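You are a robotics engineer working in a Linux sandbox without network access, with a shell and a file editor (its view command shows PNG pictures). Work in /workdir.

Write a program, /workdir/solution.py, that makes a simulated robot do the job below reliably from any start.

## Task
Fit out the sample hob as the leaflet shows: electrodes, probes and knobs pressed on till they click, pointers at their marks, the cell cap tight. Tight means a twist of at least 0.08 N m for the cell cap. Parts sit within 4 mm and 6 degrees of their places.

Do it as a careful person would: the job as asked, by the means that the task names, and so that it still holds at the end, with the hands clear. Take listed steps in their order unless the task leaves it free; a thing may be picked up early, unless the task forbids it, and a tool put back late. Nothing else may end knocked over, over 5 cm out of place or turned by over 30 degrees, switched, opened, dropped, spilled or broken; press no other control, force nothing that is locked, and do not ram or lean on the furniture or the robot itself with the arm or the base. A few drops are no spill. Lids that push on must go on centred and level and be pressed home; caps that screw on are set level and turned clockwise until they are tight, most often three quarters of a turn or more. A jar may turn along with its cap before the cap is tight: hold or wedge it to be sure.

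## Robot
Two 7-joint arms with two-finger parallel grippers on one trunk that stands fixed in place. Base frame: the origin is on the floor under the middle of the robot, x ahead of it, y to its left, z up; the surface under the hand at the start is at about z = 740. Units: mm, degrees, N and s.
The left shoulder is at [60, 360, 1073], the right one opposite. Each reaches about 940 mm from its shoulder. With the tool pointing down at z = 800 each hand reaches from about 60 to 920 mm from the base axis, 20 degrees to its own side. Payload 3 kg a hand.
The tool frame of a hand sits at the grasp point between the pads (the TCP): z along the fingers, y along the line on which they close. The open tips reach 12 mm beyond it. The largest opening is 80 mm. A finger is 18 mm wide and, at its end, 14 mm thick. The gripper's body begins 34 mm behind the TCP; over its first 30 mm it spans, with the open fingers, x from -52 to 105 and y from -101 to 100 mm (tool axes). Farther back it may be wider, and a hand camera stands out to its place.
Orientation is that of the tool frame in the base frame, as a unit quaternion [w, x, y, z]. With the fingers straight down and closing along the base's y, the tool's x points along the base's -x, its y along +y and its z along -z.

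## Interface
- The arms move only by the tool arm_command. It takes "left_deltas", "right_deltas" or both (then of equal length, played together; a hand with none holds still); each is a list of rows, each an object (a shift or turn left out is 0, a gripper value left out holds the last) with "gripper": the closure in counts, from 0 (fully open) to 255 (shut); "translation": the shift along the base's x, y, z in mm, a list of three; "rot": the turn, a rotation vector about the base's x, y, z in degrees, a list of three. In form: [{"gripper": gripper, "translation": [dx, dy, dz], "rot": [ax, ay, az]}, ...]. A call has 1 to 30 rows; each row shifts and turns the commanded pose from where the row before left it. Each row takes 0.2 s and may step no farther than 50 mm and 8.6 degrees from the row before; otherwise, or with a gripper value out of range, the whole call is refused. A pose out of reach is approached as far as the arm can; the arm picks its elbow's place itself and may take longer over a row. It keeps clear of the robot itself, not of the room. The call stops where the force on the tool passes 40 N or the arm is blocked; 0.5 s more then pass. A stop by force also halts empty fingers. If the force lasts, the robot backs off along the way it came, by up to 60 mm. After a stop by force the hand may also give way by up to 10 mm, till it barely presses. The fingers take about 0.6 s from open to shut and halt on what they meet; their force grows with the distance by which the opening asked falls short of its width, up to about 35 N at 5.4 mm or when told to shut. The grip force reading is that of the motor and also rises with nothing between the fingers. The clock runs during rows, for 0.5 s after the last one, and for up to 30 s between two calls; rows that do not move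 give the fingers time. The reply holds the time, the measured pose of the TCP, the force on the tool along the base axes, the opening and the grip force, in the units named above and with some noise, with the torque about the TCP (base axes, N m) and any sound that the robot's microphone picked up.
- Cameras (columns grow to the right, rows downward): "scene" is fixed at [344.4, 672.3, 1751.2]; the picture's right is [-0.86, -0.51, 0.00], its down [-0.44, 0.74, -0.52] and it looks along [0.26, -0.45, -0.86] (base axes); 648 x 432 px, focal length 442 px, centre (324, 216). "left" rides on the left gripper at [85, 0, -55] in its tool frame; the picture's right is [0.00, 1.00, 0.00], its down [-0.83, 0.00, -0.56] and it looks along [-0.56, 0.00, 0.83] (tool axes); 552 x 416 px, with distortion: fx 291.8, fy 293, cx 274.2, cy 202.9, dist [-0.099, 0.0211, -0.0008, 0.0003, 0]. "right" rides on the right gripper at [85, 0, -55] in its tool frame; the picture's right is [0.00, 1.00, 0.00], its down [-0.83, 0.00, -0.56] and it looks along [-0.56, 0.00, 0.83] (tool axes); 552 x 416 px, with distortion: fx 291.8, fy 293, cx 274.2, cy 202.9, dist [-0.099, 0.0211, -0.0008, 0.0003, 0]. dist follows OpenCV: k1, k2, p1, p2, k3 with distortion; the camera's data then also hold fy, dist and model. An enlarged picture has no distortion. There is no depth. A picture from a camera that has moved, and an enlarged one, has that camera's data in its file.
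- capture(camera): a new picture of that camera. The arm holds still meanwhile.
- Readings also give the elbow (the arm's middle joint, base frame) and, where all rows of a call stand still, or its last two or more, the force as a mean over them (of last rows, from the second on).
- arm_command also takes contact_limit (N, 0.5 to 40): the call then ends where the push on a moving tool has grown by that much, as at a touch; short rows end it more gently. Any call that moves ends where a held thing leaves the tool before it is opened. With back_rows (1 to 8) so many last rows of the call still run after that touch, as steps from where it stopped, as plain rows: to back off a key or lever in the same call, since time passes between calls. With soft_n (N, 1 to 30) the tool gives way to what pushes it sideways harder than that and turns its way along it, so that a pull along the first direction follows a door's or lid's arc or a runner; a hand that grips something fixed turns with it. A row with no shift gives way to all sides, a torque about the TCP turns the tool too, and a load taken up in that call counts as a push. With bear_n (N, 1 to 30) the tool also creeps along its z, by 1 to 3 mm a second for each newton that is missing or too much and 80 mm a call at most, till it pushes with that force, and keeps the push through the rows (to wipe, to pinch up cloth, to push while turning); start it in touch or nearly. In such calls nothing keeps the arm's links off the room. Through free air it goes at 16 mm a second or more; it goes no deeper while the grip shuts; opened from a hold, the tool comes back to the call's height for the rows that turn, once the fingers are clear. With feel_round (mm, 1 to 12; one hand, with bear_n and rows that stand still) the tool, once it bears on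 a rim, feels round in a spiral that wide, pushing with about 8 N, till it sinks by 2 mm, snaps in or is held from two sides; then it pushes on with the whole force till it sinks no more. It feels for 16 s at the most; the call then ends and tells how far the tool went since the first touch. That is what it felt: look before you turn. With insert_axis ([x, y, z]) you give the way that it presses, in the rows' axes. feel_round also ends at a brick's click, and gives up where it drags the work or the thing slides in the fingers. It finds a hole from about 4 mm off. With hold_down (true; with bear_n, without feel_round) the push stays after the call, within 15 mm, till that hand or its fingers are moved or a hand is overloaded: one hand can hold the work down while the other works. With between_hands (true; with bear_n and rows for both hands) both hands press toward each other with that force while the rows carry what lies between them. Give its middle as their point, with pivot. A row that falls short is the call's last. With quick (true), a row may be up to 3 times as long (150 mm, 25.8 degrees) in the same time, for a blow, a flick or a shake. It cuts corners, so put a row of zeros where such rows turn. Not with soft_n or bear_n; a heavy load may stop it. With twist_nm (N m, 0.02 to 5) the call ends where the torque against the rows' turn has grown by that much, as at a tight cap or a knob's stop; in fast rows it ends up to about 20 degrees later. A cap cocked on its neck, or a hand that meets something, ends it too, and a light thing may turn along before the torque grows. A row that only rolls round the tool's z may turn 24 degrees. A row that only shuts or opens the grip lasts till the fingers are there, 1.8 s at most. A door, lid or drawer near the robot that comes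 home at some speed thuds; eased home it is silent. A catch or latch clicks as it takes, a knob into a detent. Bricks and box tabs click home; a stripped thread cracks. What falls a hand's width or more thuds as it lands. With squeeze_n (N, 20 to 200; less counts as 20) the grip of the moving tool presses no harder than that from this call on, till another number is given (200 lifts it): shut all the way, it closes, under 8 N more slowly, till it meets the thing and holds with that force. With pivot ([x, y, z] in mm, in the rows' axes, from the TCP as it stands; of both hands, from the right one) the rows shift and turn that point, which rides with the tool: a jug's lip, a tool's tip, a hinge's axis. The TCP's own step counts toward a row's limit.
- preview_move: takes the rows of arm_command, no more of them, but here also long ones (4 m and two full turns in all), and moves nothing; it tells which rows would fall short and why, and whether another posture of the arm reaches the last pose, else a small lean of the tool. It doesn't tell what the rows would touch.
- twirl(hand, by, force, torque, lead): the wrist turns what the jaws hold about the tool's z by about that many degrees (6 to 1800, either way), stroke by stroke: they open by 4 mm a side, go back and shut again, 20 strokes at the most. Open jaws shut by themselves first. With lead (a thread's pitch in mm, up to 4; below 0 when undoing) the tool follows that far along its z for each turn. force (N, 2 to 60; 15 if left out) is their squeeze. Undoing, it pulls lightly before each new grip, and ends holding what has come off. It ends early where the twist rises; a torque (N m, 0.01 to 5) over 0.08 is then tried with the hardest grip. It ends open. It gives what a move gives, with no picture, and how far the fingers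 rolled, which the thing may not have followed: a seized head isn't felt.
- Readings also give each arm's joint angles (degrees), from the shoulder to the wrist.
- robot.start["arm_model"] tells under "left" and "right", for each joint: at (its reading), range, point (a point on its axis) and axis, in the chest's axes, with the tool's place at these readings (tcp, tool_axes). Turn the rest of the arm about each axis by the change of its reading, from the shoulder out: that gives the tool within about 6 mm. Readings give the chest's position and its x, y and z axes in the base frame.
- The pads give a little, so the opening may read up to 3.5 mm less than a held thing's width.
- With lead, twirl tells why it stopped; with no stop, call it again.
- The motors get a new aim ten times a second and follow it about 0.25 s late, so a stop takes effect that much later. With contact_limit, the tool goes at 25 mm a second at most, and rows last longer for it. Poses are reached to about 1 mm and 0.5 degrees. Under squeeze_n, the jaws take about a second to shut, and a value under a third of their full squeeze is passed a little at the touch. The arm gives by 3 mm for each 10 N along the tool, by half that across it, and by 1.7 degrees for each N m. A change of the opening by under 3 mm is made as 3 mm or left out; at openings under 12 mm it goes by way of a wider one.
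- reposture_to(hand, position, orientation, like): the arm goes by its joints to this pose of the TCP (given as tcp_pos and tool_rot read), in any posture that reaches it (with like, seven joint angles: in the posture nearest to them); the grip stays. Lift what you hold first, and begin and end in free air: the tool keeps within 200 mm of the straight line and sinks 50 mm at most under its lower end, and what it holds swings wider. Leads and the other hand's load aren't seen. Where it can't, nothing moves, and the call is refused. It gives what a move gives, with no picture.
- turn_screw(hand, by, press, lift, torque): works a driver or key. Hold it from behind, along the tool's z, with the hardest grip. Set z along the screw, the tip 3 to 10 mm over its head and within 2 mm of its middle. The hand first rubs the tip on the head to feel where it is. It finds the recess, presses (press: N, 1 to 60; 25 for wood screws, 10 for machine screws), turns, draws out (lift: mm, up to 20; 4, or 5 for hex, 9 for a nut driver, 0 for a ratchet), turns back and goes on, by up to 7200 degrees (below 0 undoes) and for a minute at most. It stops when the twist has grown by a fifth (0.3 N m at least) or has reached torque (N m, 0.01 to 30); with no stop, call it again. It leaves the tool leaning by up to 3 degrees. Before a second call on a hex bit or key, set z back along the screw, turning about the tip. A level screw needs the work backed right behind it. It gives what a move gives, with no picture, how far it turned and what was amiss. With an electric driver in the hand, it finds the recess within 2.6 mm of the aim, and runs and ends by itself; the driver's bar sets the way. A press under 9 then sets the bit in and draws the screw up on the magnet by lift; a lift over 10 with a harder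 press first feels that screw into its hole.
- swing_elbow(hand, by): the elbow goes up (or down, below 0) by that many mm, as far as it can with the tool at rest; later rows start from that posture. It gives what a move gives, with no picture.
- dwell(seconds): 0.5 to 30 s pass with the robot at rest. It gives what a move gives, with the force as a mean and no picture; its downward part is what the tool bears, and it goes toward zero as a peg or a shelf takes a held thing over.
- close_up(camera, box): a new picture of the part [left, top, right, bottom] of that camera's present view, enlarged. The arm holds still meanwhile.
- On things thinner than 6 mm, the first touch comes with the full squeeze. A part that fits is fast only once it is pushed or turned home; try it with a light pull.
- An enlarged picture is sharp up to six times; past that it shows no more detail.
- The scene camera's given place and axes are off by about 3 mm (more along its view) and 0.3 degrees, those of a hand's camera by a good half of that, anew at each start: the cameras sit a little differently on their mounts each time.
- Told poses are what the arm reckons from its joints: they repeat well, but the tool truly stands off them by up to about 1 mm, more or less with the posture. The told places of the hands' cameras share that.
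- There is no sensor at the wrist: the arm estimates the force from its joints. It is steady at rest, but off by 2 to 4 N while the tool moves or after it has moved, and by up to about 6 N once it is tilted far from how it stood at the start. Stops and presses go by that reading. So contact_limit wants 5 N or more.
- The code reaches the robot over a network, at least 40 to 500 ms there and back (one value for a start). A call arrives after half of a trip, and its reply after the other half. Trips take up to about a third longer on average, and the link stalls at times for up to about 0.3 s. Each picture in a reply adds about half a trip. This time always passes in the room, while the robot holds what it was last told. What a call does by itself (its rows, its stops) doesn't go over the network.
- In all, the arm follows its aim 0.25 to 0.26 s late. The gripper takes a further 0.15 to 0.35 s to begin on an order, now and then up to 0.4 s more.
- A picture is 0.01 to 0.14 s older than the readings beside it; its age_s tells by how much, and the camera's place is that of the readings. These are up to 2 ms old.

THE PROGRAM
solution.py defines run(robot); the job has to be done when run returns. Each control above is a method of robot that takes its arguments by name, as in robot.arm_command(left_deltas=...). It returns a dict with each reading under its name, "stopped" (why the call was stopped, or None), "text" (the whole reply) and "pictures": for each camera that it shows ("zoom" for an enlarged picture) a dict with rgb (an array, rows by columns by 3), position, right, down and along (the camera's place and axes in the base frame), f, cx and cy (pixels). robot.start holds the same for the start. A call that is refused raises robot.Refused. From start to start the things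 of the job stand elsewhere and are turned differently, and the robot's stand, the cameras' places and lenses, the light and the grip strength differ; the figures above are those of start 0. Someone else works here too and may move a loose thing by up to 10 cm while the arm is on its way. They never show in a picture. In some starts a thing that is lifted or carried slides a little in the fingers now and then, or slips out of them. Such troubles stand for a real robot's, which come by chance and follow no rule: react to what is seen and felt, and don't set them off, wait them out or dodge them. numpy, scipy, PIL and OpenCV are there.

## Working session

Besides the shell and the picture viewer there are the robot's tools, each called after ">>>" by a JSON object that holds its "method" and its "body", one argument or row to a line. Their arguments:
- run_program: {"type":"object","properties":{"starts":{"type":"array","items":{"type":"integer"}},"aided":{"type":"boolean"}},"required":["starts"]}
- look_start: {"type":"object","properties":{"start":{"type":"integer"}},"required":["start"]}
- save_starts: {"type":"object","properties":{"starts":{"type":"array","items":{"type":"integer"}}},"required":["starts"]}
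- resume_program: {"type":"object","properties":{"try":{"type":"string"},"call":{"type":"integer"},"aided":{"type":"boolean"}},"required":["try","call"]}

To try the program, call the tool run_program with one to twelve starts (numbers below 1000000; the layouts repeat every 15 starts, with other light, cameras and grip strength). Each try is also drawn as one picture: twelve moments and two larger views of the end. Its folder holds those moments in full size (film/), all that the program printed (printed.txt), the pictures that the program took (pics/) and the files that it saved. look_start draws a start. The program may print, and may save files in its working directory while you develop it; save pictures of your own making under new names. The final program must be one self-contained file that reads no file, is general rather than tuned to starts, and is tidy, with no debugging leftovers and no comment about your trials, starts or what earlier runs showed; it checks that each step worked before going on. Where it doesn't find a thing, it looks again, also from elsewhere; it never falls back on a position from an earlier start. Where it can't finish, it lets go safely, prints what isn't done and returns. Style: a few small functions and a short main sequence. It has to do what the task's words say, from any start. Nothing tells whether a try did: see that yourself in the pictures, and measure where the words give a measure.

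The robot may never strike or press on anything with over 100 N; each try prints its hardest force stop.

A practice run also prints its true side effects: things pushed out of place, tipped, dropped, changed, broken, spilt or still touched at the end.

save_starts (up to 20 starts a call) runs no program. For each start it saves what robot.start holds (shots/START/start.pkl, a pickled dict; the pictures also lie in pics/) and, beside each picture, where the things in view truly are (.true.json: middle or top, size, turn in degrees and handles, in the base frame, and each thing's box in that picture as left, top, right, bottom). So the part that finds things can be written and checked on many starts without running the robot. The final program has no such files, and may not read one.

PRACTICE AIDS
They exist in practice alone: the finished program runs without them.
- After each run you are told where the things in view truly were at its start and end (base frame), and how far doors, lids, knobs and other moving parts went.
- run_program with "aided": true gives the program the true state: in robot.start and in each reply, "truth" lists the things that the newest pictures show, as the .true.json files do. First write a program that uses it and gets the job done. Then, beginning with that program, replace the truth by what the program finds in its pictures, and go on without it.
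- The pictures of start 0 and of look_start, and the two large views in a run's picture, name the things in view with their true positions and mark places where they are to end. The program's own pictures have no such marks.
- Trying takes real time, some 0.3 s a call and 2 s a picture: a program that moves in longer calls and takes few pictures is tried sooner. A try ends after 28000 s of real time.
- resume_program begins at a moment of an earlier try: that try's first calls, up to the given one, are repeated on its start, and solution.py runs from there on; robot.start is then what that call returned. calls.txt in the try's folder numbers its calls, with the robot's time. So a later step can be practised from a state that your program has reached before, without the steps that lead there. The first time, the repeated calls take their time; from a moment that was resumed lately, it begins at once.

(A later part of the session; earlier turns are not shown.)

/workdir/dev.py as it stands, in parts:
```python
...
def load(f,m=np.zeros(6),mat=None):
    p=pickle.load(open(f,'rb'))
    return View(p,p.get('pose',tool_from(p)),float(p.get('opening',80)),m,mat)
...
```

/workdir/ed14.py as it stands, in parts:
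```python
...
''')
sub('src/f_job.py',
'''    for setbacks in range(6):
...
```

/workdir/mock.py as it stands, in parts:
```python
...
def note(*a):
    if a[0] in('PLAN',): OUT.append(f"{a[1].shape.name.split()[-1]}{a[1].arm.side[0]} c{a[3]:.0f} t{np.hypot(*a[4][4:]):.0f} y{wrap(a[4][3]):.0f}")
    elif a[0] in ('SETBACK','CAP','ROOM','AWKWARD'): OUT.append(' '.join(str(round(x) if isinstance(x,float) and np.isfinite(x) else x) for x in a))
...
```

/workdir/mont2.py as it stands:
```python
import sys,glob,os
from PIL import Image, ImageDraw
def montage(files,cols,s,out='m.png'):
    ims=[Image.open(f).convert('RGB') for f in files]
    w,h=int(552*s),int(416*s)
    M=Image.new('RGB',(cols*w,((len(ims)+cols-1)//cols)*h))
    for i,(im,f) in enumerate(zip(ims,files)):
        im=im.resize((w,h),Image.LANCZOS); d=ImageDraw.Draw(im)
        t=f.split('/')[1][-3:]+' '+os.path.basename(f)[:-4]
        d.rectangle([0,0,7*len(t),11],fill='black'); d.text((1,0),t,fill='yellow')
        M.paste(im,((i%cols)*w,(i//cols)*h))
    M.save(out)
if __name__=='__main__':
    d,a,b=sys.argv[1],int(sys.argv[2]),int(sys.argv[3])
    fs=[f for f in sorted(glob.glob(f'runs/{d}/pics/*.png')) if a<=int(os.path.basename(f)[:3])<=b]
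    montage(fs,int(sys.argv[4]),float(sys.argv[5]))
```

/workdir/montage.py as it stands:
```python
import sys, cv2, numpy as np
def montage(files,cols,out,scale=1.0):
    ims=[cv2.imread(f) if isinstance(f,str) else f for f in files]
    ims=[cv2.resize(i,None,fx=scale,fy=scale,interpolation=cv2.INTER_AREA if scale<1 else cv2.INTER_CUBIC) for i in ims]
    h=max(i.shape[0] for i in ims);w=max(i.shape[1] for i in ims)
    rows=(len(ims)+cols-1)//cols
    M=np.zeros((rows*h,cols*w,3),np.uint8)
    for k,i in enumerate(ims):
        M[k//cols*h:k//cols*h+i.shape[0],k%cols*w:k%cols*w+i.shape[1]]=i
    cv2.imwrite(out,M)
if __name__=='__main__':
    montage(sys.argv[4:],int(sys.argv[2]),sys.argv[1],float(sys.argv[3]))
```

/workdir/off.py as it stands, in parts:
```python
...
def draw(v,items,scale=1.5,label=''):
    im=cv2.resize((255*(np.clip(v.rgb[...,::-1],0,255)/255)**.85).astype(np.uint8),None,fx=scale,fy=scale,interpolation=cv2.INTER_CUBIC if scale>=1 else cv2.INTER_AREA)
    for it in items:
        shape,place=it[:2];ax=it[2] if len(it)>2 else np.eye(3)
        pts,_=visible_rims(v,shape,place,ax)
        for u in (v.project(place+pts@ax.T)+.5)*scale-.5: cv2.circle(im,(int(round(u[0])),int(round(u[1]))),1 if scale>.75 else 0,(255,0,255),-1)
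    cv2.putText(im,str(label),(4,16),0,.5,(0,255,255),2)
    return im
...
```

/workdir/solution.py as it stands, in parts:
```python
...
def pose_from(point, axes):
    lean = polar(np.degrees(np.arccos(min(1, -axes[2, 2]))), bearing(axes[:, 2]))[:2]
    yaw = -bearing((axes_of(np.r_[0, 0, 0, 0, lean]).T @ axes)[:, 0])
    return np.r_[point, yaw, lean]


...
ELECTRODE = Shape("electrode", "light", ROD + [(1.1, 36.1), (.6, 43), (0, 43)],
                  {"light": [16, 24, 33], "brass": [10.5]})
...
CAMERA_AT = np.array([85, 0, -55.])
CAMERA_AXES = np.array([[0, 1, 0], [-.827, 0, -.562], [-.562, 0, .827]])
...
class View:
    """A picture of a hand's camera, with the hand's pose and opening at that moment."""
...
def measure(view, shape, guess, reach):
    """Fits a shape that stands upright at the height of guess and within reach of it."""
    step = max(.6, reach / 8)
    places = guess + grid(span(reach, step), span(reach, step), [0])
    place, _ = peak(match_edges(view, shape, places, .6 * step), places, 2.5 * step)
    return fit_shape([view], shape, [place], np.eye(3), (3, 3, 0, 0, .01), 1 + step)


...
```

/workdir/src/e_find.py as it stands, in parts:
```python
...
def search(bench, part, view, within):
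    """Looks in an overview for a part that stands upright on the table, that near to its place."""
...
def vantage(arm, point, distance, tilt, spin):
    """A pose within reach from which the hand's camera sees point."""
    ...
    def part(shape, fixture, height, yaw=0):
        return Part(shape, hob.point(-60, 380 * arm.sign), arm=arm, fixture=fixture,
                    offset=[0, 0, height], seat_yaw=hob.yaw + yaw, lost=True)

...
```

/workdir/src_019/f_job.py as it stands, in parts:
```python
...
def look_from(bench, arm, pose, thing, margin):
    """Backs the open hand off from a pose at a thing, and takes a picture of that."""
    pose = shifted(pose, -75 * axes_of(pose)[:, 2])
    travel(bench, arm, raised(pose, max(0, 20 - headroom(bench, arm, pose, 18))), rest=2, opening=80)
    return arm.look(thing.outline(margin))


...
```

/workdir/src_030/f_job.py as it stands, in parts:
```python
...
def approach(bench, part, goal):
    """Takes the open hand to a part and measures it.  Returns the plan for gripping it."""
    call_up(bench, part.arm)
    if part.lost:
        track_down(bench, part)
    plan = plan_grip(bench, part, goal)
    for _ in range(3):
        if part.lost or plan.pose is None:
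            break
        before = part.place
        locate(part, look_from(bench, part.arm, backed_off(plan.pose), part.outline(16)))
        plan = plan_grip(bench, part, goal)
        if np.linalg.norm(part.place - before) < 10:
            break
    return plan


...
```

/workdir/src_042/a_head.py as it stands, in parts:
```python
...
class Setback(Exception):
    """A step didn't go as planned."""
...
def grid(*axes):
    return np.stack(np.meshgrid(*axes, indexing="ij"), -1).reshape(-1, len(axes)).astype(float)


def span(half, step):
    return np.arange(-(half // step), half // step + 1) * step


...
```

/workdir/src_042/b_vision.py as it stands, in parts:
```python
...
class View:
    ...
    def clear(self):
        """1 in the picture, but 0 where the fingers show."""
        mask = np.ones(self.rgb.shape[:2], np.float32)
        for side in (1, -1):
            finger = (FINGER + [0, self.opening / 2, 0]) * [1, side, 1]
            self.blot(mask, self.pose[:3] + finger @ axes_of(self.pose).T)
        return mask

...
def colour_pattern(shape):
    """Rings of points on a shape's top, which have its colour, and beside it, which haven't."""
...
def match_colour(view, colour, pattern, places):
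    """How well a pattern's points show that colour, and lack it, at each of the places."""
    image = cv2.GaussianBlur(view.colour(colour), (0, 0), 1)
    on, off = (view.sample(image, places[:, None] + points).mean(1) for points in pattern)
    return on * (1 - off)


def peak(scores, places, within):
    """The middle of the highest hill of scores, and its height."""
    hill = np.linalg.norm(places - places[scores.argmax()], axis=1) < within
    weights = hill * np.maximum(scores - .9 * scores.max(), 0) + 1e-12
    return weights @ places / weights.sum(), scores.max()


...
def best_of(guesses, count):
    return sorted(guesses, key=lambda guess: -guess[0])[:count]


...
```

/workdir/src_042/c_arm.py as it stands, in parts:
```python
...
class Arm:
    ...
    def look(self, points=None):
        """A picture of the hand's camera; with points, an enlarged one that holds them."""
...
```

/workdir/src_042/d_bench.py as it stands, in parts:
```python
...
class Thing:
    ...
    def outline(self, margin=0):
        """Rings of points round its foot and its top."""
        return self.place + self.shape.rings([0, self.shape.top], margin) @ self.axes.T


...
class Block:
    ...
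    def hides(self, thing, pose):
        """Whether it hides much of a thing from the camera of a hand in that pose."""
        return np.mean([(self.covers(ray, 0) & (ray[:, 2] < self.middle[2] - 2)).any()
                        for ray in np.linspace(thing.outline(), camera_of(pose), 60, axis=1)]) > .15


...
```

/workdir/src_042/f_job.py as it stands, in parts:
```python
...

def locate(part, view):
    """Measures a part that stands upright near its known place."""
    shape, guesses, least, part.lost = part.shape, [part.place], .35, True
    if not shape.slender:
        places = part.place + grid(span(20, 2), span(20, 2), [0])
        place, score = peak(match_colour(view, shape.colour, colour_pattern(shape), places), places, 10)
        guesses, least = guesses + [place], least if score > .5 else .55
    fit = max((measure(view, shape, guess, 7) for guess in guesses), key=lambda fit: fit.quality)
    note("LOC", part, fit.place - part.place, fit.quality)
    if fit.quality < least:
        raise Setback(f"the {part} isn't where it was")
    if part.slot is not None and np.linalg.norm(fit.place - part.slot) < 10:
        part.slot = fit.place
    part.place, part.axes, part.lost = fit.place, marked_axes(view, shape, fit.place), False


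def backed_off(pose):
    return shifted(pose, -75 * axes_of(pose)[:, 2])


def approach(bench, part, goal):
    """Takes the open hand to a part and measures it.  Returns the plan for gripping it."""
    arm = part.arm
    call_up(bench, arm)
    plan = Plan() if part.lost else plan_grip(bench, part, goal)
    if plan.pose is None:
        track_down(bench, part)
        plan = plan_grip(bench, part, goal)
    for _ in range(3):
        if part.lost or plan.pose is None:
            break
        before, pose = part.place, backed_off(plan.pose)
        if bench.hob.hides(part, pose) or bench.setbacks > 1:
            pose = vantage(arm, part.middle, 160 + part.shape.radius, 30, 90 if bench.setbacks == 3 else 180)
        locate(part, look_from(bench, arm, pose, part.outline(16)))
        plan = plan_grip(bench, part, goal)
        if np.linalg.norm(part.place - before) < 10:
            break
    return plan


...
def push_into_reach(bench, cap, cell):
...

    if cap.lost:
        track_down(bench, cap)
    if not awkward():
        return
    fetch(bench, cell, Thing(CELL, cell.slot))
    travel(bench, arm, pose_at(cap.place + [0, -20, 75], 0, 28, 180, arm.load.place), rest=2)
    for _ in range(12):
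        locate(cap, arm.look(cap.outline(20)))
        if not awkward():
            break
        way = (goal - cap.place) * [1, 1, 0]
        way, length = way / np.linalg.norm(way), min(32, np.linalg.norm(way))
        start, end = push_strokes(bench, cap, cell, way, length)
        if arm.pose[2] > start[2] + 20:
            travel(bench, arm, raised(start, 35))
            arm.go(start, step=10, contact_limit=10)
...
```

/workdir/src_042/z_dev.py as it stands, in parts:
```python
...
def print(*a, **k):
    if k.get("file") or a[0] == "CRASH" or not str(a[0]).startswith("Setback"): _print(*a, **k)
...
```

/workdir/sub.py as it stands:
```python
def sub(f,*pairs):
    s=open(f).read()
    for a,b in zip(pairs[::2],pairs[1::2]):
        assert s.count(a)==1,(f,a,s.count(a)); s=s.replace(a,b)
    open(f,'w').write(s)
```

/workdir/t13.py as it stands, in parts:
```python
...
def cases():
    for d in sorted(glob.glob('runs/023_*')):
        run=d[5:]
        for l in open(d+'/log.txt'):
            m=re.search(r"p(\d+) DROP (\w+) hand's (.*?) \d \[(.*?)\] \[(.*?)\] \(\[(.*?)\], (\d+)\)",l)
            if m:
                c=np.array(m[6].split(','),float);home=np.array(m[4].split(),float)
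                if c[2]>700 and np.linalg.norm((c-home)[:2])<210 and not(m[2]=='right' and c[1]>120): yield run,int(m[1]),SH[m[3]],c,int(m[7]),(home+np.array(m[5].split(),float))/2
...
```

View /workdir/m.png

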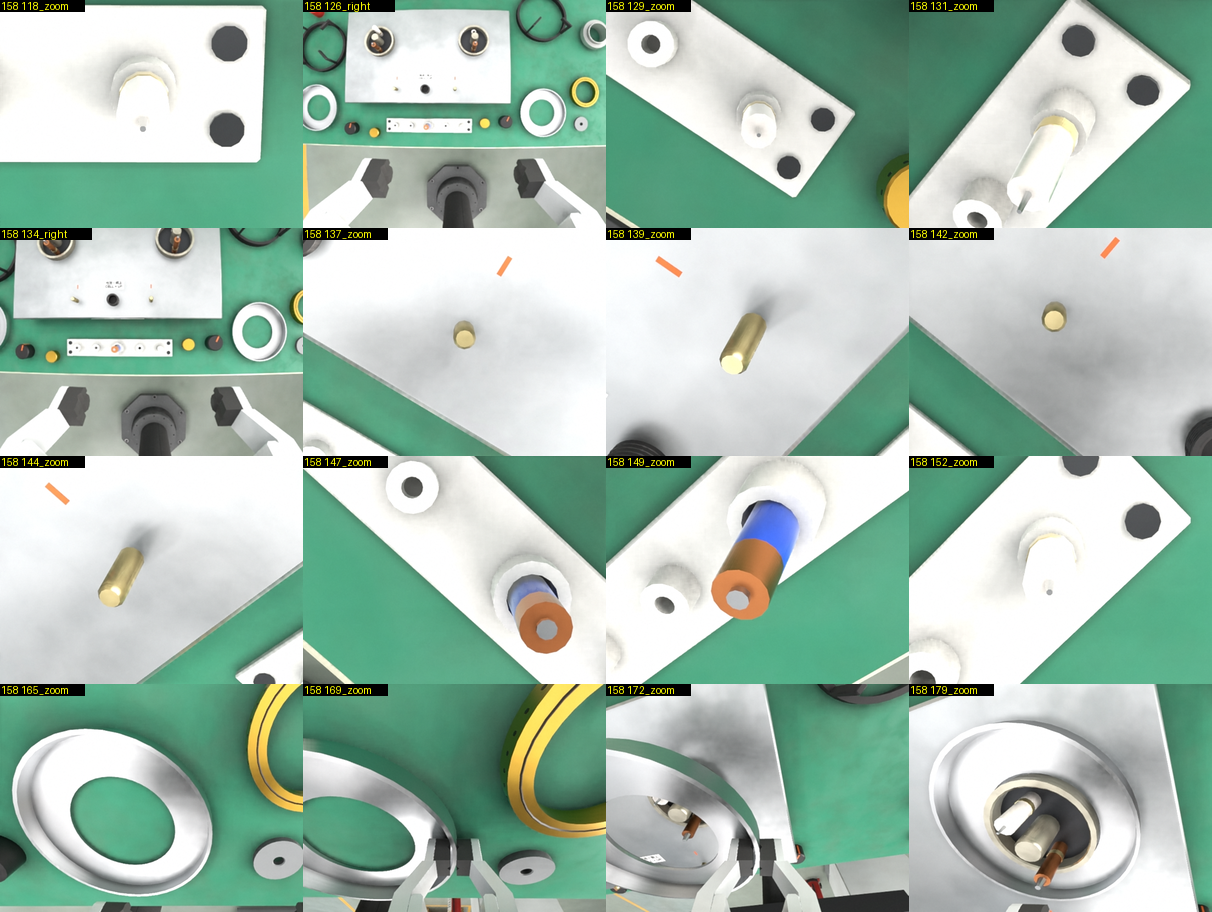

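```bash
cd /workdir && cat > t61.py <<'E'
import glob,re,collections,numpy as np
Q=collections.defaultdict(list)
for f in sorted(glob.glob('runs/0[34][0-9]_start*/log.txt')):
    r=int(f[5:8])
    if r in (39,41) or r<35: continue
    for l in open(f):
        m=re.search(r"(LOC) (left|right) hand's ([a-z ]+?) \[(.*?)\] ([0-9.]+)",l)
        if m: Q['LOC '+m[3]].append((float(m[5]),f[5:17],np.array(m[4].split(),float)))
        m=re.search(r"(SEAT) (left|right) hand's ([a-z ]+?) \[(.*?)\] ([0-9.]+) \[(.*?)\] ([0-9.]+) ([0-9.]+)",l)
        if m: Q['SEAT '+m[3]].append((float(m[8]),f[5:17],np.array(m[6].split(),float)))
        m=re.search(r"(HELD) (left|right) hand's ([a-z ]+?) \[(.*?)\] \[(.*?)\] ([0-9.]+)",l)
        if m: Q['HELD '+m[3]].append((float(m[6]),f[5:17],np.array(m[4].split(),float)))
for k,v in sorted(Q.items()):
    q=np.array([a[0] for a in v]); lo=sorted(v,key=lambda a:a[0])[:4]
    print(f"{k:18s} n={len(q)} pct1,5,50={np.percentile(q,[1,5,50]).round(2)}",[(a[0],a[1][:3]+'/'+a[1][9:]) for a in lo])
v=Q['LOC electrode']; d=np.array([a[2] for a in v]); print('electrode offset',d.mean(0),d.std(0),abs(d).max(0))
v=Q['LOC flame probe']; d=np.array([a[2] for a in v]); print('probe offset',d.mean(0),d.std(0),abs(d).max(0))
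E
python t61.py; cat off.py | head -60; cat runs/043_start158/pics/118_zoom.json | head -c 700
```

```text
HELD cell cap      n=178 pct1,5,50=[0.57 0.63 0.79] [(0.44, '042/142'), (0.54, '042/152'), (0.58, '036/110'), (0.6, '038/135')]
HELD centre cap    n=290 pct1,5,50=[0.48 0.56 0.89] [(0.47, '040/147'), (0.47, '040/147'), (0.48, '040/147'), (0.48, '040/147')]
HELD crown         n=292 pct1,5,50=[0.72 0.75 0.83] [(0.71, '035/89/'), (0.71, '038/132'), (0.71, '040/143'), (0.72, '038/124')]
HELD drip pan      n=291 pct1,5,50=[0.54 0.58 0.73] [(0.51, '037/113'), (0.53, '038/129'), (0.53, '038/130'), (0.54, '037/121')]
HELD flame ring    n=294 pct1,5,50=[0.8  0.84 0.88] [(0.76, '038/132'), (0.76, '040/136'), (0.78, '042/153'), (0.8, '038/124')]
HELD knob          n=260 pct1,5,50=[0.81 0.87 0.92] [(0.62, '042/157'), (0.69, '038/124'), (0.77, '035/94/'), (0.83, '038/135')]
HELD knob seal     n=294 pct1,5,50=[0.58 0.73 0.86] [(0.52, '042/157'), (0.53, '035/97/'), (0.57, '040/137'), (0.58, '040/143')]
HELD pan support   n=287 pct1,5,50=[0.62 0.64 0.77] [(0.53, '037/120'), (0.6, '038/130'), (0.61, '042/157'), (0.62, '037/117')]
LOC cell           n=144 pct1,5,50=[0.52 0.56 0.64] [(0.5, '040/143'), (0.52, '040/143'), (0.53, '040/136'), (0.54, '038/132')]
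LOC cell cap       n=392 pct1,5,50=[0.61 0.67 0.74] [(0.52, '040/143'), (0.53, '040/143'), (0.55, '040/143'), (0.61, '036/111')]
LOC centre cap     n=149 pct1,5,50=[0.56 0.69 0.79] [(0.55, '040/147'), (0.55, '040/147'), (0.58, '040/143'), (0.6, '036/109')]
LOC crown          n=153 pct1,5,50=[0.84 0.86 0.93] [(0.84, '035/94/'), (0.84, '036/109'), (0.84, '040/136'), (0.85, '037/116')]
LOC drip pan       n=155 pct1,5,50=[0.7  0.71 0.79] [(0.69, '040/138'), (0.69, '042/153'), (0.7, '042/150'), (0.71, '040/136')]
LOC electrode      n=144 pct1,5,50=[0.57 0.6  0.73] [(0.49, '035/88/'), (0.56, '040/143'), (0.58, '035/92/'), (0.58, '040/143')]
LOC flame probe    n=144 pct1,5,50=[0.56 0.6  0.71] [(0.53, '035/98/'), (0.56, '035/92/'), (0.57, '035/97/'), (0.57, '037/120')]
LOC flame ring     n=153 pct1,5,50=[0.82 0.92 0.95] [(0.14, '038/131'), (0.81, '040/143'), (0.82, '038/131'), (0.83, '040/137')]
LOC knob           n=143 pct1,5,50=[0.69 0.74 0.83] [(0.67, '042/156'), (0.69, '040/143'), (0.7, '040/141'), (0.72, '035/95/')]
LOC knob seal      n=146 pct1,5,50=[0.8  0.81 0.85] [(0.79, '035/98/'), (0.8, '035/92/'), (0.81, '036/106'), (0.81, '037/113')]
LOC pan support    n=150 pct1,5,50=[0.81 0.85 0.91] [(0.81, '035/91/'), (0.81, '038/132'), (0.82, '035/98/'), (0.84, '037/113')]
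SEAT cell cap      n=137 pct1,5,50=[0.56 0.66 0.73] [(0.48, '038/124'), (0.55, '035/96/'), (0.58, '035/99/'), (0.61, '037/119')]
SEAT centre cap    n=142 pct1,5,50=[0.71 0.75 0.81] [(0.71, '036/109'), (0.71, '038/130'), (0.72, '038/132'), (0.73, '035/92/')]
SEAT crown         n=142 pct1,5,50=[0.72 0.76 0.85] [(0.71, '035/94/'), (0.72, '042/150'), (0.73, '036/105'), (0.73, '042/156')]
SEAT drip pan      n=143 pct1,5,50=[0.6  0.62 0.66] [(0.58, '036/109'), (0.6, '038/124'), (0.61, '038/128'), (0.61, '038/132')]
SEAT flame ring    n=141 pct1,5,50=[0.66 0.7  0.77] [(0.65, '036/104'), (0.65, '040/136'), (0.67, '036/109'), (0.67, '040/136')]
SEAT knob          n=135 pct1,5,50=[0.72 0.73 0.78] [(0.71, '038/128'), (0.71, '040/136'), (0.73, '035/94/'), (0.73, '035/98/')]
SEAT knob seal     n=135 pct1,5,50=[0.67 0.7  0.78] [(0.66, '036/103'), (0.67, '037/118'), (0.67, '042/152'), (0.69, '035/91/')]
SEAT pan support   n=138 pct1,5,50=[0.53 0.54 0.63] [(0.52, '035/91/'), (0.52, '038/129'), (0.54, '036/106'), (0.54, '037/123')]
electrode offset [0.16388889 0.54652778 0.        ] [1.62308054 1.82048197 0.        ] [5.  5.7 0. ]
probe offset [0.16180556 0.64444444 0.        ] [1.57277164 1.83305974 0.        ] [4.5 6.1 0. ]
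import pickle,numpy as np,cv2,json,glob,time,sys
exec(''.join(open(f).read() for f in sorted(glob.glob('src/[a-f]_*.py'))))
from montage import montage
np.set_printoptions(precision=1,suppress=True,linewidth=200)
SH={s.name:s for s in globals().values() if isinstance(s,Shape)} if 0 else {s.name:s for s in list(globals().values()) if isinstance(s,Shape)}
def note(*a): print(*[round(float(x),2) if isinstance(x,(float,np.floating)) else x for x in a])
def P(r,n): return pickle.load(open(f'runs/{r}/v{n}.pkl','rb'))
def V(r,n):
    p=P(r,n);return View(p,p['pose'],float(p['opening']),p['mount'],p['mat'])
def FITS(r): return pickle.load(open(f'runs/{r}/fits.pkl','rb'))
def draw(v,items,scale=1.5,label=''):
    im=cv2.resize((255*(np.clip(v.rgb[...,::-1],0,255)/255)**.85).astype(np.uint8),None,fx=scale,fy=scale,interpolation=cv2.INTER_CUBIC if scale>=1 else cv2.INTER_AREA)
    for it in items:
        shape,place=it[:2];ax=it[2] if len(it)>2 else np.eye(3)
        pts,_=visible_rims(v,shape,place,ax)
        for u in (v.project(place+pts@ax.T)+.5)*scale-.5: cv2.circle(im,(int(round(u[0])),int(round(u[1]))),1 if scale>.75 else 0,(255,0,255),-1)
    cv2.putText(im,str(label),(4,16),0,.5,(0,255,255),2)
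    return im
class FakeArm:
    side='x'
    def __init__(s,v): s.v=v;s.pose=v.pose;s.opening=v.opening
    def look(s,*a): return s.v
    def reading(s,n): return 0
TN={'flame probe':'flame probe','electrode':'burner electrode','centre cap':'centre cap','drip pan':'drip pan','crown':'burner crown','flame ring':'flame ring','pan support':'pan support','cell':'igniter cell','cell cap':'cell cap','knob seal':'knob seal','knob':'pointer knob'}
def HT(s): return 58 if s is SUPPORT else s.height
def truth_near(p,shape,at):
    T=[t for t in p['truth'] or [] if t['name']==TN[shape.name]]
    if not T: return None
    t=min(T,key=lambda t:np.linalg.norm(np.array(t['centre'])-at))
    return t if np.linalg.norm(np.array(t['centre'])-at)<45 else None
def held_cases(runs):
    import re
    for r in runs:
        F=FITS(r);first=False
        for l in open(f'runs/{r}/log.txt'):
            if ' PLAN ' in l: first=True
            m=re.match(r'\d+s c\d+ p(\d+) HELD (.*?) \((\w+) hand\) \[(.*?)\] \[(.*?)\]',l)
            if m and first:
                first=False;n=int(m[1]);f=[f for f in F if n in f['views']][-1];p=P(r,n);T=axes_of(p['pose'])
                d=np.array(m[4].split(),float);w=np.array(m[5].split(),float)
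                place=f['place']-T@d;axes=rotation(T@w).T@f['axes'];sh=SH[m[2]]
                yield r,n,sh,m[3],p,place,axes,d,w,f['q']
{"position": [623.0, 3.9, 933.7], "right": [0.0009, -1.0, 0.0062], "down": [-0.9692, 0.0007, 0.2462], "along": [-0.2462, -0.0062, -0.9692], "f": 1364.4, "cx": 275.5, "cy": 250.0, "age_s": 0.025}
```

```bash
cd /workdir && cat > verify.py <<'E'
"""Montage of the seat checks that the truth list leaves out: right rods, cell cap, both knobs."""
import sys,glob,os,json,numpy as np
from mont2 import montage
def aimed(d,target,zmin=0):
    out=[]
    for f in sorted(glob.glob(f'{d}/pics/*_zoom.json')):
        j=json.load(open(f)); q=np.array([j['right'],j['down'],j['along']])@(np.array(target)-j['position'])
        uv=q[:2]/q[2]*j['f']+[j['cx'],j['cy']]
        if q[2]>0 and np.hypot(*(uv-[276,208]))<70 and j['f']>zmin: out.append(f[:-4]+'png')
    return out
fs=[]
for d in sorted(glob.glob(f'runs/{sys.argv[1]}_start*'))[int(sys.argv[2]):int(sys.argv[3])]:
    for t in ((810,-22,827),(810,222,827),(685,100,814),(685,25,817),(685,175,817)):
        c=aimed(d,t); fs.append(c[-1] if c else d+'/pics/000_scene.png')
montage(fs,5,.46)
E
python verify.py 043 0 6 && cp m.png m2.png && python verify.py 043 6 12
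```

```text
(no output)
```

View /workdir/m2.png

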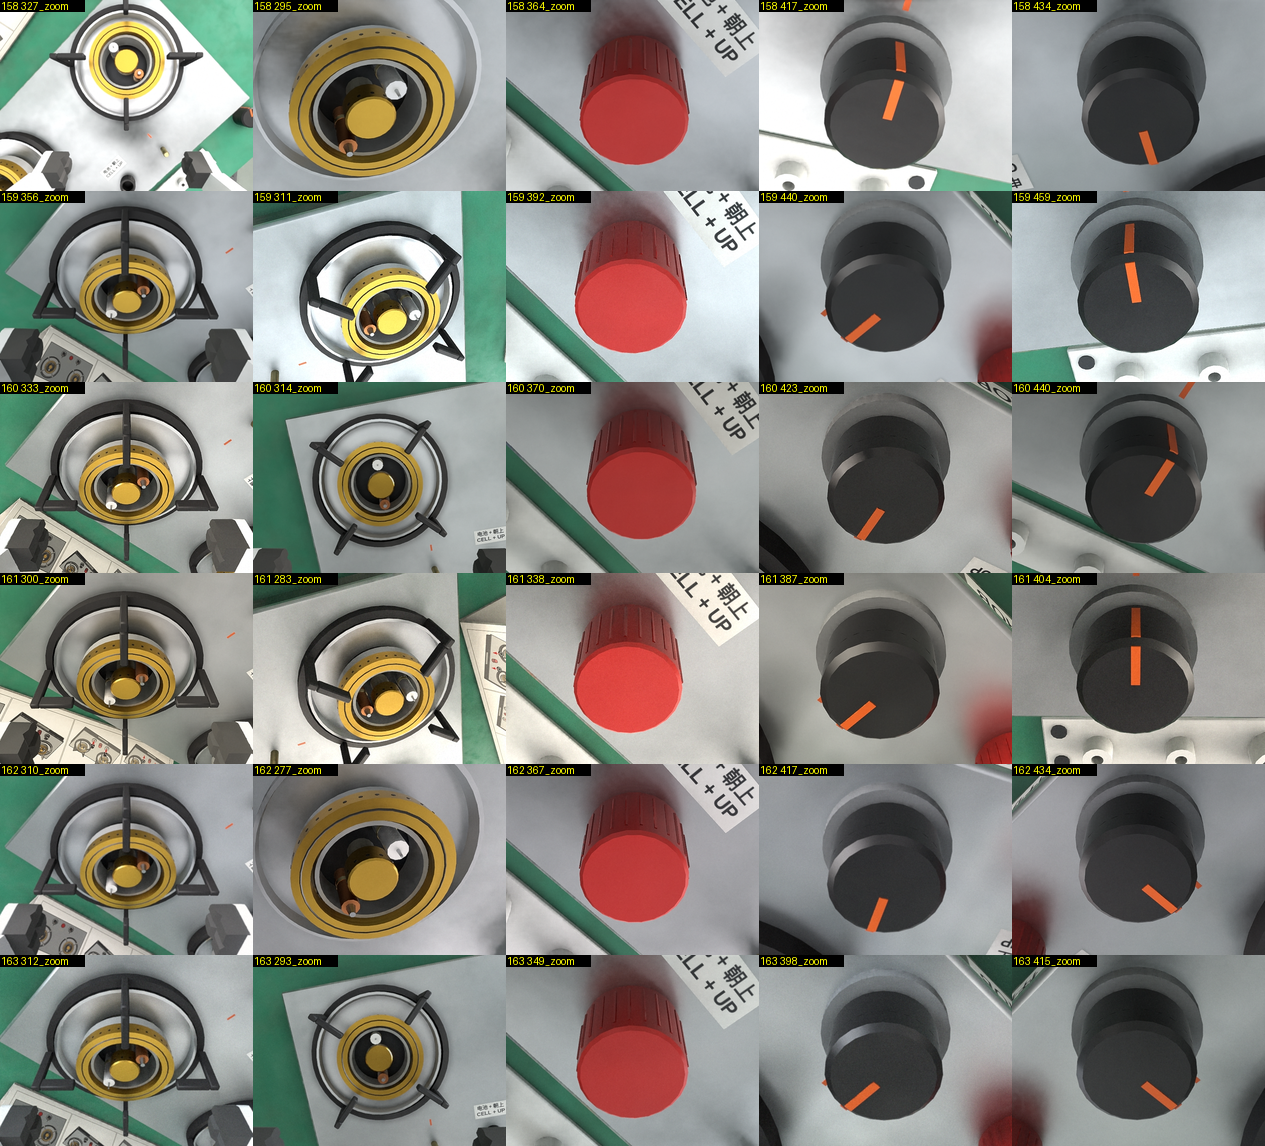

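View /workdir/m.png

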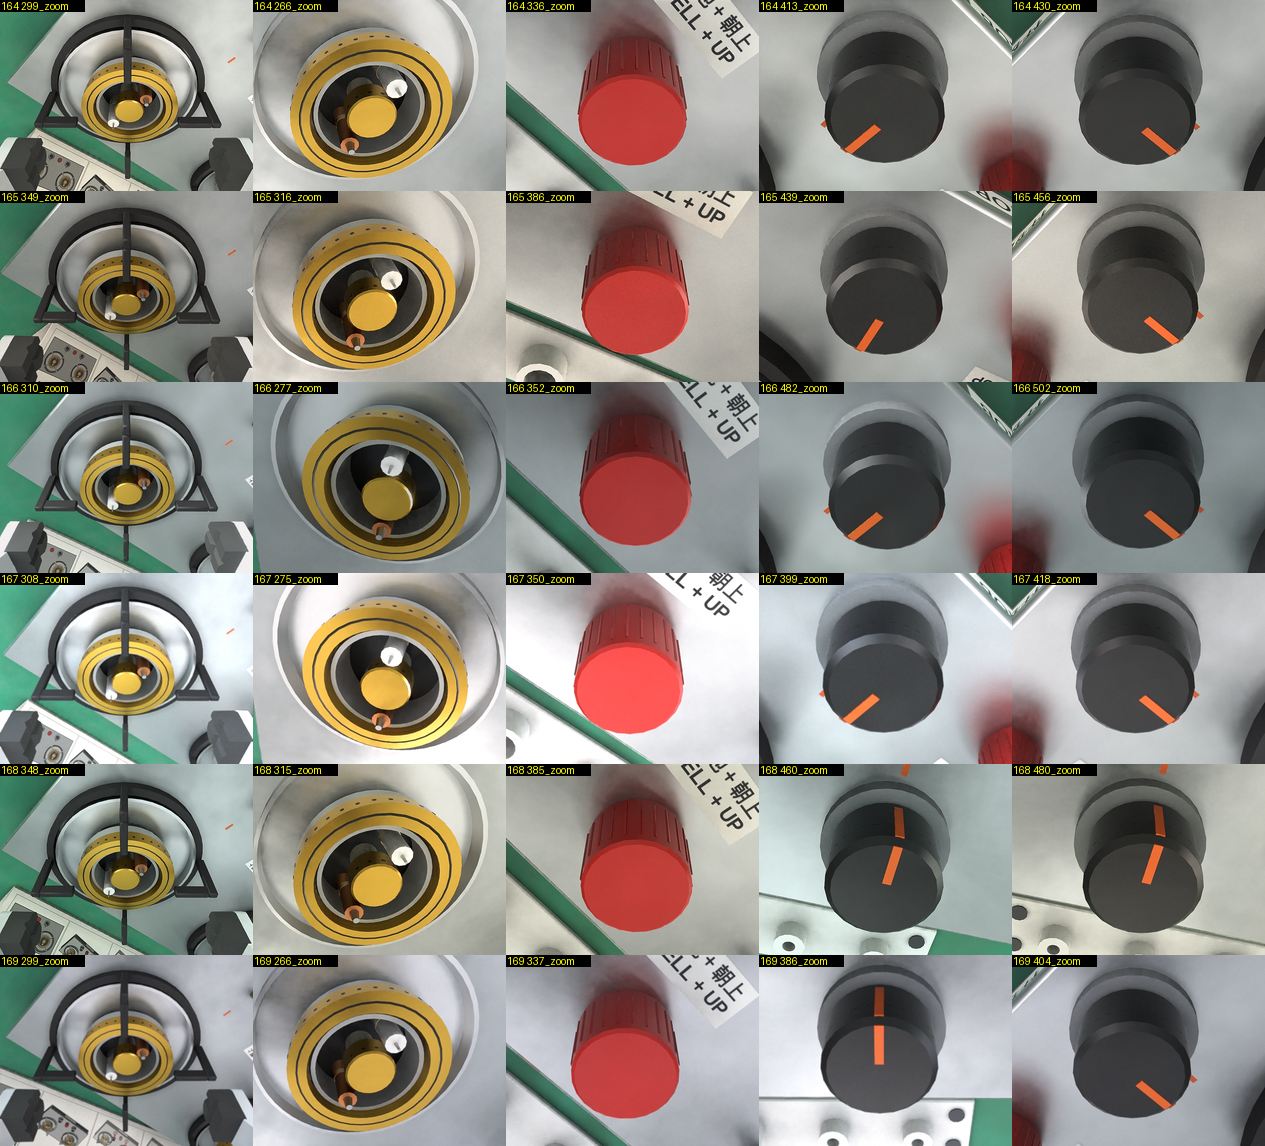

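```bash
cd /workdir && cp solution.py sol_043.py && cp -r src src_043 && cat >> off.py <<'E'

def VJ(run, name, opening=80):
    """A View from a picture that the simulator saved."""
    from PIL import Image
    j=json.load(open(f'runs/{run}/pics/{name}.json')); j['rgb']=np.array(Image.open(f'runs/{run}/pics/{name}.png').convert('RGB'))
    u,_,vt=np.linalg.svd([j['right'],j['down'],j['along']]); T=(u@vt).T@CAMERA_AXES
    u,_,vt=np.linalg.svd(T); T=u@vt
    pose=pose_from(np.array(j['position'])-T@CAMERA_AT,T)
    return View(j,pose,opening,np.zeros(6))
E
cat > t62.py <<'E'
from off import *
ims=[]
for n in ('088_zoom','118_zoom','129_zoom','131_zoom','152_zoom'):
    v=VJ('043_start158',n); g=np.array([588,195 if n=='088_zoom' else 5,746.])
    f=measure(v,ELECTRODE,g,7); print(n,f.place,round(f.quality,2),f.support,(v.rgb.min(2)>250).mean().round(2), v.mat)
    ims.append(draw(v,[(ELECTRODE,f.place)],.75,n))
cv2.imwrite('m.png',np.vstack([np.hstack(ims[:3]),np.hstack(ims[3:]+[ims[0]*0])]))
E
python t62.py
```

```text
088_zoom [589.2 195.4 746. ] 0.74 92 0.0 [ 47.1 100.1  79.7]
118_zoom [591.9   4.5 746. ] 0.31 35 0.44 [ 90.3 176.4 138.7]
129_zoom [588.2   3.3 746. ] 0.76 87 0.06 [ 74.9 135.2 107. ]
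131_zoom [588.4   6.8 746. ] 0.57 71 0.1 [ 73.4 133.3 105.2]
152_zoom [588.7   5.9 746. ] 0.42 49 0.45 [ 90.8 176.3 138.6]
```

View /workdir/m.png

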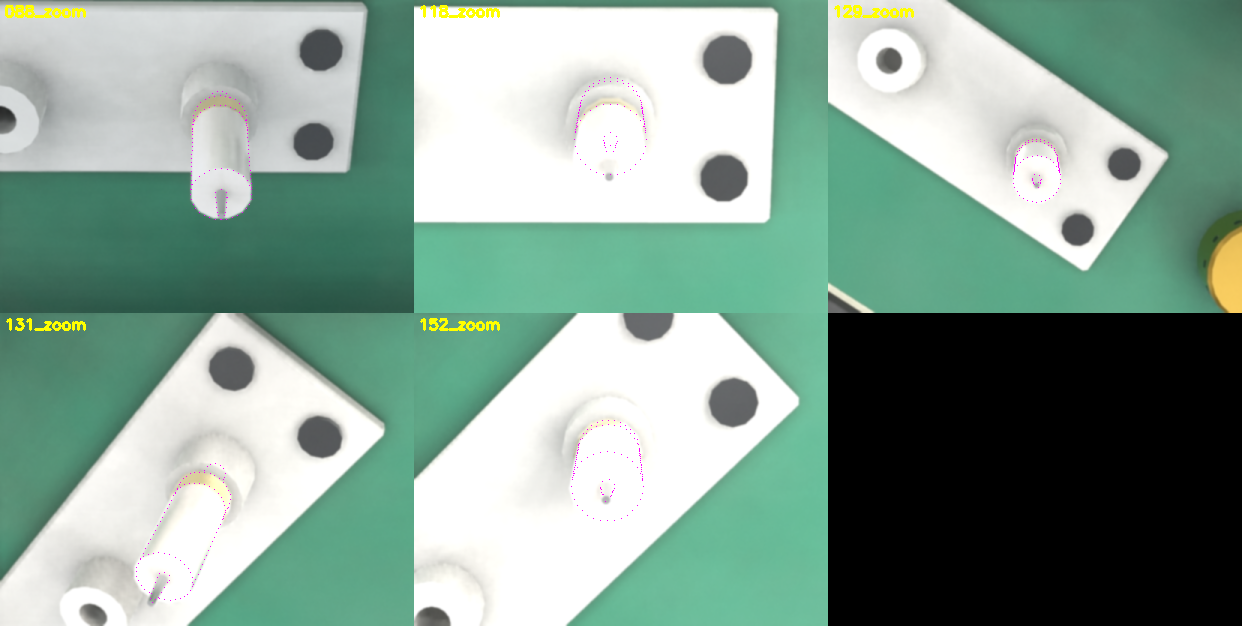

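```bash
cd /workdir && cat > ed15.py <<'E'
from sub import sub
sub('src/f_job.py',
'''def locate(part, view):
    """Measures a part that stands upright near its known place."""
    shape, guesses, least, part.lost = part.shape, [part.place], .35, True
    if not shape.slender:
        places = part.place + grid(span(20, 2), span(20, 2), [0])
        place, score = peak(match_colour(view, shape.colour, colour_pattern(shape), places), places, 10)
        guesses, least = guesses + [place], least if score > .5 else .55
    fit = max((measure(view, shape, guess, 7) for guess in guesses), key=lambda fit: fit.quality)
    note("LOC", part, fit.place - part.place, fit.quality)
    if fit.quality < least:
        raise Setback(f"the {part} isn't where it was")
''',
'''def locate(part, views):
    """Measures a part that stands upright near its known place, in views till one is clear."""
    shape, found, part.lost = part.shape, [], True
    for view in views:
        guesses, least = [part.place], .35
        if not shape.slender:
            places = part.place + grid(span(20, 2), span(20, 2), [0])
            place, score = peak(match_colour(view, shape.colour, colour_pattern(shape), places), places, 10)
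            guesses, least = guesses + [place], least if score > .5 else .55
        fit = max((measure(view, shape, guess, 7) for guess in guesses), key=lambda fit: fit.quality)
        note("LOC", part, fit.place - part.place, fit.quality)
        found.append((fit.quality - least, fit, view))
        if fit.quality > least + .15:
            break
    margin, fit, view = best_of(found, 1)[0]
    if margin < 0:
        raise Setback(f"the {part} isn't where it was")
''',
'''def approach(bench, part, goal):
''',
'''def close_views(bench, part, pose):
    """Pictures of a part: from pose unless the hob hides it there, then from two more sides."""
    poses = [vantage(part.arm, part.middle, 160 + part.shape.radius, 30, spin) for spin in (180, 90)]
    if not bench.hob.hides(part, pose):
        poses.insert(0, pose)
    for pose in np.roll(poses, -(bench.setbacks // 2), axis=0):
        yield look_from(bench, part.arm, pose, part.outline(16))


def approach(bench, part, goal):
''',
'''        before, pose = part.place, backed_off(plan.pose)
        if bench.hob.hides(part, pose) or bench.setbacks > 1:
            pose = vantage(arm, part.middle, 160 + part.shape.radius, 30, 90 if bench.setbacks == 3 else 180)
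        locate(part, look_from(bench, arm, pose, part.outline(16)))
''',
'''        before = part.place
        locate(part, close_views(bench, part, backed_off(plan.pose)))
''',
'locate(cap, arm.look(cap.outline(20)))','locate(cap, [arm.look(cap.outline(20))])')
E
python ed15.py && ./build.sh && grep -n "locate(" src/*.py x_*.py mock.py; python mont2.py 043_start166 353 470 6 .38
```

```text
1628 solution.py
src/f_job.py:5:def locate(part, views):
src/f_job.py:52:        locate(part, close_views(bench, part, backed_off(plan.pose)))
src/f_job.py:304:        locate(cap, [arm.look(cap.outline(20))])
mock.py:43:def locate(*a): pass
```

View /workdir/m.png

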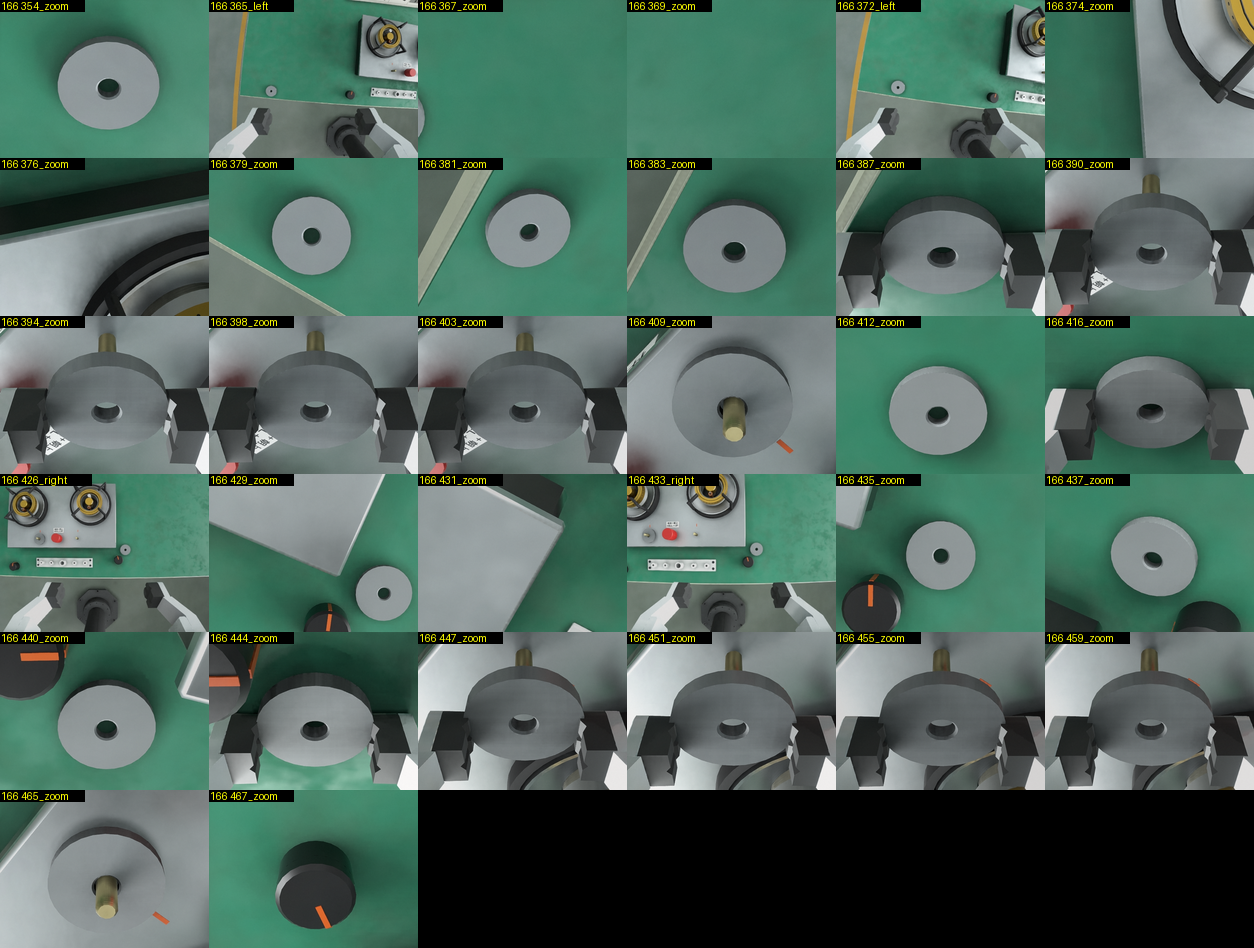

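```bash
cd /workdir && cat > t63.py <<'E'
import glob,re,collections,numpy as np
C=collections.defaultdict(collections.Counter); cases=[]
for f in sorted(glob.glob('runs/0[34][0-9]_start*/log.txt')):
    r=int(f[5:8])
    if r in (39,41) or r<31: continue
    n=0;cur=None;L=[]
    for l in list(open(f))+["0s c0 p0 PLAN left hand's x [0]"]:
        m=re.search(r"PLAN (left|right) hand's ([a-z ]+?) \[",l)
        if m:
            if cur and n: 
                C[cur[1]][n]+=1
                if n>1 and cur[1]=='knob seal': cases.append((f[5:-8],cur[0],L))
            cur=(m[1],m[2]);n=0;L=[]
        if ' DOWN ' in l: n+=1
        if ' DOWN ' in l or ' HELD ' in l or ' SEAT ' in l or 'SETB' in l: L.append(re.sub(r"(left|right) hand's knob seal|  +",' ',l.split(' ',2)[2].strip()).replace('[ ','[').replace(' ]',']').replace('  ',' ')[:84])
for k,v in C.items(): print(k,dict(v))
for c in cases[-7:]:
    print(c[0],c[1]); [print('    ',l) for l in c[2]]
E
python t63.py
```

```text
cell {1: 168}
flame probe {1: 170, 7: 2}
electrode {1: 168}
drip pan {1: 167}
centre cap {1: 162, 5: 1, 2: 4, 6: 3}
crown {1: 165, 2: 1}
flame ring {1: 165}
pan support {1: 161, 2: 1}
cell cap {1: 55, 3: 4, 2: 16, 4: 6}
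knob seal {1: 151, 2: 6, 6: 2, 3: 3, 4: 1}
knob {1: 153, 2: 4, 6: 4, 4: 2}
031_start87 left
     p71 HELD  [-0.3 -0.4 -0.4] [0.7 -0.2 0.] 0.79 open 39.3 23.0
     p72 HELD  [0.1 0.2 0.1] [0.1 -0.3 -0.] 0.82 open 39.3 23.0
     p72 DOWN  18.69 entry 21.0 [-0.6 -0.3 18.7 -0. 0.3 -0.2] [-0.4 0. 0.3]
     p73 HELD  [0. -0.3 0.1] [0. 0.1 0.] 0.82 open 39.3 23.3
     p73 DOWN  19.93 entry 21.0 [-0.1 -0.7 19.9 -0. 0.2 0.3] [-1.5 0.1 0.]
     p74 HELD  [-0.1 0.1 -0.2] [-0.1 -0.1 -0.] 0.83 open 39.3 22.9
     p74 DOWN  21.49 entry 21.0 [0.4 0.3 21.5 -0. 0.1 0.2] [0. -0.1 -0.9]
     p75 HELD  [-0.6 0.2 -0.] [-0.4 -2.9 -0.] 0.81 open 39.3 22.7
     p75 DOWN  20.13 entry 21.0 [0.6 -0.7 20.1 0. -0.2 0.2] [-1.4 0. 0.4]
     p76 HELD  [0.2 0.1 0.2] [0.2 0. 0.] 0.79 open 39.3 22.7
     p76 DOWN  20.41 entry 21.0 [-0.6 -0.6 20.4 0.1 0.2 -0.1] [-0.4 -0.1 1.3]
     p77 HELD  [0.2 -0.2 0.2] [-0.1 -0. -0.] 0.78 open 39.3 23.0
     p77 DOWN  18.21 entry 21.0 [0.1 -0.7 18.2 0.1 0.2 -0.1] [-0.4 -0.4 0.5]
     p77 SETBACK  the  doesn't go in
036_start100 left
     p79 HELD  [-0.3 0. -0.4] [0.4 0.1 0.] 0.92 open 40.5 17.3
     p80 HELD  [0.1 -0.3 0.2] [0.6 0.1 -0.] 0.89 open 40.5 17.4
     p80 DOWN  18.64 entry 21.0 [0.1 -0. 18.6 -0.1 -0.1 -0.1] [-0.2 -0.1 0.7]
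     p81 HELD  [0.1 -0.3 0.1] [0.5 2. -0.] 0.66 open 42.9 30.4
     p81 DOWN  0.44 entry 21.0 [-0.5 0.2 0.4 -0.4 0.3 -0.] [-1.8 -0.3 3.3]
     p82 SEAT  [-0.4 0.6 -0.] 0.8 [-0.3 0.7 0.3] 0.19 0.81 0
036_start101 right
     p95 HELD  [-0.7 0.1 -0.8] [-1. -0.1 -0.] 0.86 open 38.4 14.0
     p96 HELD  [-0.1 0.1 -0.1] [-1.1 -0. -0.] 0.79 open 38.0 14.0
     p96 DOWN  20.21 entry 21.0 [-0.4 0.4 20.2 0. 0. -0.] [0.5 -0.8 1.1]
     p97 HELD  [-0.1 0.2 -0.1] [-1.1 -0.1 -0.] 0.8 open 38.0 13.7
     p97 DOWN  20.28 entry 21.0 [0.3 -0.2 20.3 0. -0.3 -0.4] [0.2 -3.2 0.6]
     p98 HELD  [0. 0.1 0.] [-1. 0.1 -0.] 0.79 open 38.0 14.2
     p98 DOWN  0.93 entry 21.0 [-0.1 0.1 0.9 -0.5 -0. -0.1] [1.2 -3.7 4.]
     p99 SEAT  [-0.5 -0.1 0.] 0.73 [-0.6 -0.2 0.2] 0.12 0.73 0
037_start112 left
     p84 HELD  [-0.4 -0. -0.6] [0.3 0.1 0.] 0.89 open 40.7 15.6
     p85 HELD  [0.1 0.1 0.1] [0.2 -0. 0.] 0.87 open 40.7 16.1
     p85 DOWN  18.95 entry 21.0 [0.6 -0.4 18.9 0.2 -0. -0.2] [0.5 1.7 -0.7]
     p86 HELD  [1.7 0. -1.2] [0.3 0.6 0.] 0.65 open 42.9 20.1
     p86 DOWN  1.04 entry 21.0 [-0.3 0.1 1. 0. -0.1 0.2] [2. 0.8 1.7]
     p87 SEAT  [-1.5 -0.6 -0.] 0.77 [-1.4 -0.4 0.4] 0.33 0.78 0
037_start114 left
     p80 HELD  [-0.6 -0.3 -0.8] [0.2 -0.1 0.] 0.9 open 39.6 19.9
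     p81 HELD  [-0.1 -0.4 -0.1] [0.3 -0.3 0.] 0.86 open 40.2 20.3
     p81 DOWN  19.31 entry 21.0 [-0.1 -0.3 19.3 0.1 -0. 0.1] [-0.6 -0.3 -0.3]
     p82 HELD  [0. -0.2 0.1] [0.2 -0. 0.] 0.85 open 40.2 20.3
     p82 DOWN  19.46 entry 21.0 [0.4 -0.4 19.5 0.1 -0.4 -0.3] [-2.1 -0.3 -0.4]
     p83 HELD  [0. -0.2 0.] [0.2 -0. 0.] 0.84 open 40.2 20.2
     p83 DOWN  20.74 entry 21.0 [0.1 0.1 20.7 0.1 0.1 -0.] [-1.1 0.7 1.2]
     p84 HELD  [-0. -0.2 -0.] [0.2 -0.2 0.] 0.84 open 40.2 20.8
     p84 DOWN  0.45 entry 21.0 [0.3 -0.2 0.5 0.1 -0.1 -0.2] [-0.8 -0.4 3.1]
     p85 SEAT  [-0.8 -1.2 0.] 0.79 [-0.6 -1. 0.5] 0.23 0.78 0
040_start137 left
     p87 HELD  [-0.6 0.4 -0.8] [-0.1 0.1 -0.] 0.86 open 39.8 20.8
     p88 HELD  [0.1 0.3 0.1] [0.1 0. -0.] 0.85 open 40.1 16.8
     p88 DOWN  18.65 entry 21.0 [0.1 -0.4 18.7 -0. -0.4 0.2] [0.4 -0.5 0.4]
     p89 HELD  [0.2 0.2 0.2] [0.2 2.1 -0.] 0.57 open 42.5 27.0
     p89 DOWN  10.21 entry 21.0 [-0.4 0.2 10.2 0.3 -0.2 0.1] [-1. -0.6 -0.4]
     p90 SEAT  [-0.2 -0.6 0.] 0.77 [-0.2 -0.6 0.1] 0.11 0.76 0
040_start143 left
     p78 HELD  [-0. 0.5 -0.] [0.1 -0.4 0.] 0.89 open 41.2 13.6
     p79 HELD  [-0.1 0.3 -0.1] [0.2 -0.1 0.] 0.86 open 41.0 14.0
     p79 DOWN  18.33 entry 21.0 [-0. -0.2 18.3 -0.1 -0.3 0.1] [-1.4 2.7 1.2]
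     p80 HELD  [1. 0.2 -0.4] [0.2 2.3 0.] 0.64 open 43.0 22.2
     p80 DOWN  20.34 entry 21.0 [0.3 0.4 20.3 -0.1 -0.1 -0.1] [-1.8 2.9 2.3]
     p81 HELD  [0.2 0.4 -0.3] [0.2 0. -0.] 0.58 open 43.0 22.2
     p81 DOWN  0.33 entry 21.0 [-0.1 0.6 0.3 0.3 0.4 0.3] [-0.9 1.7 3.2]
     p82 SEAT  [-0.2 0.6 -0.] 0.69 [-0.1 0.5 0.] 1.06 0.79 0
```

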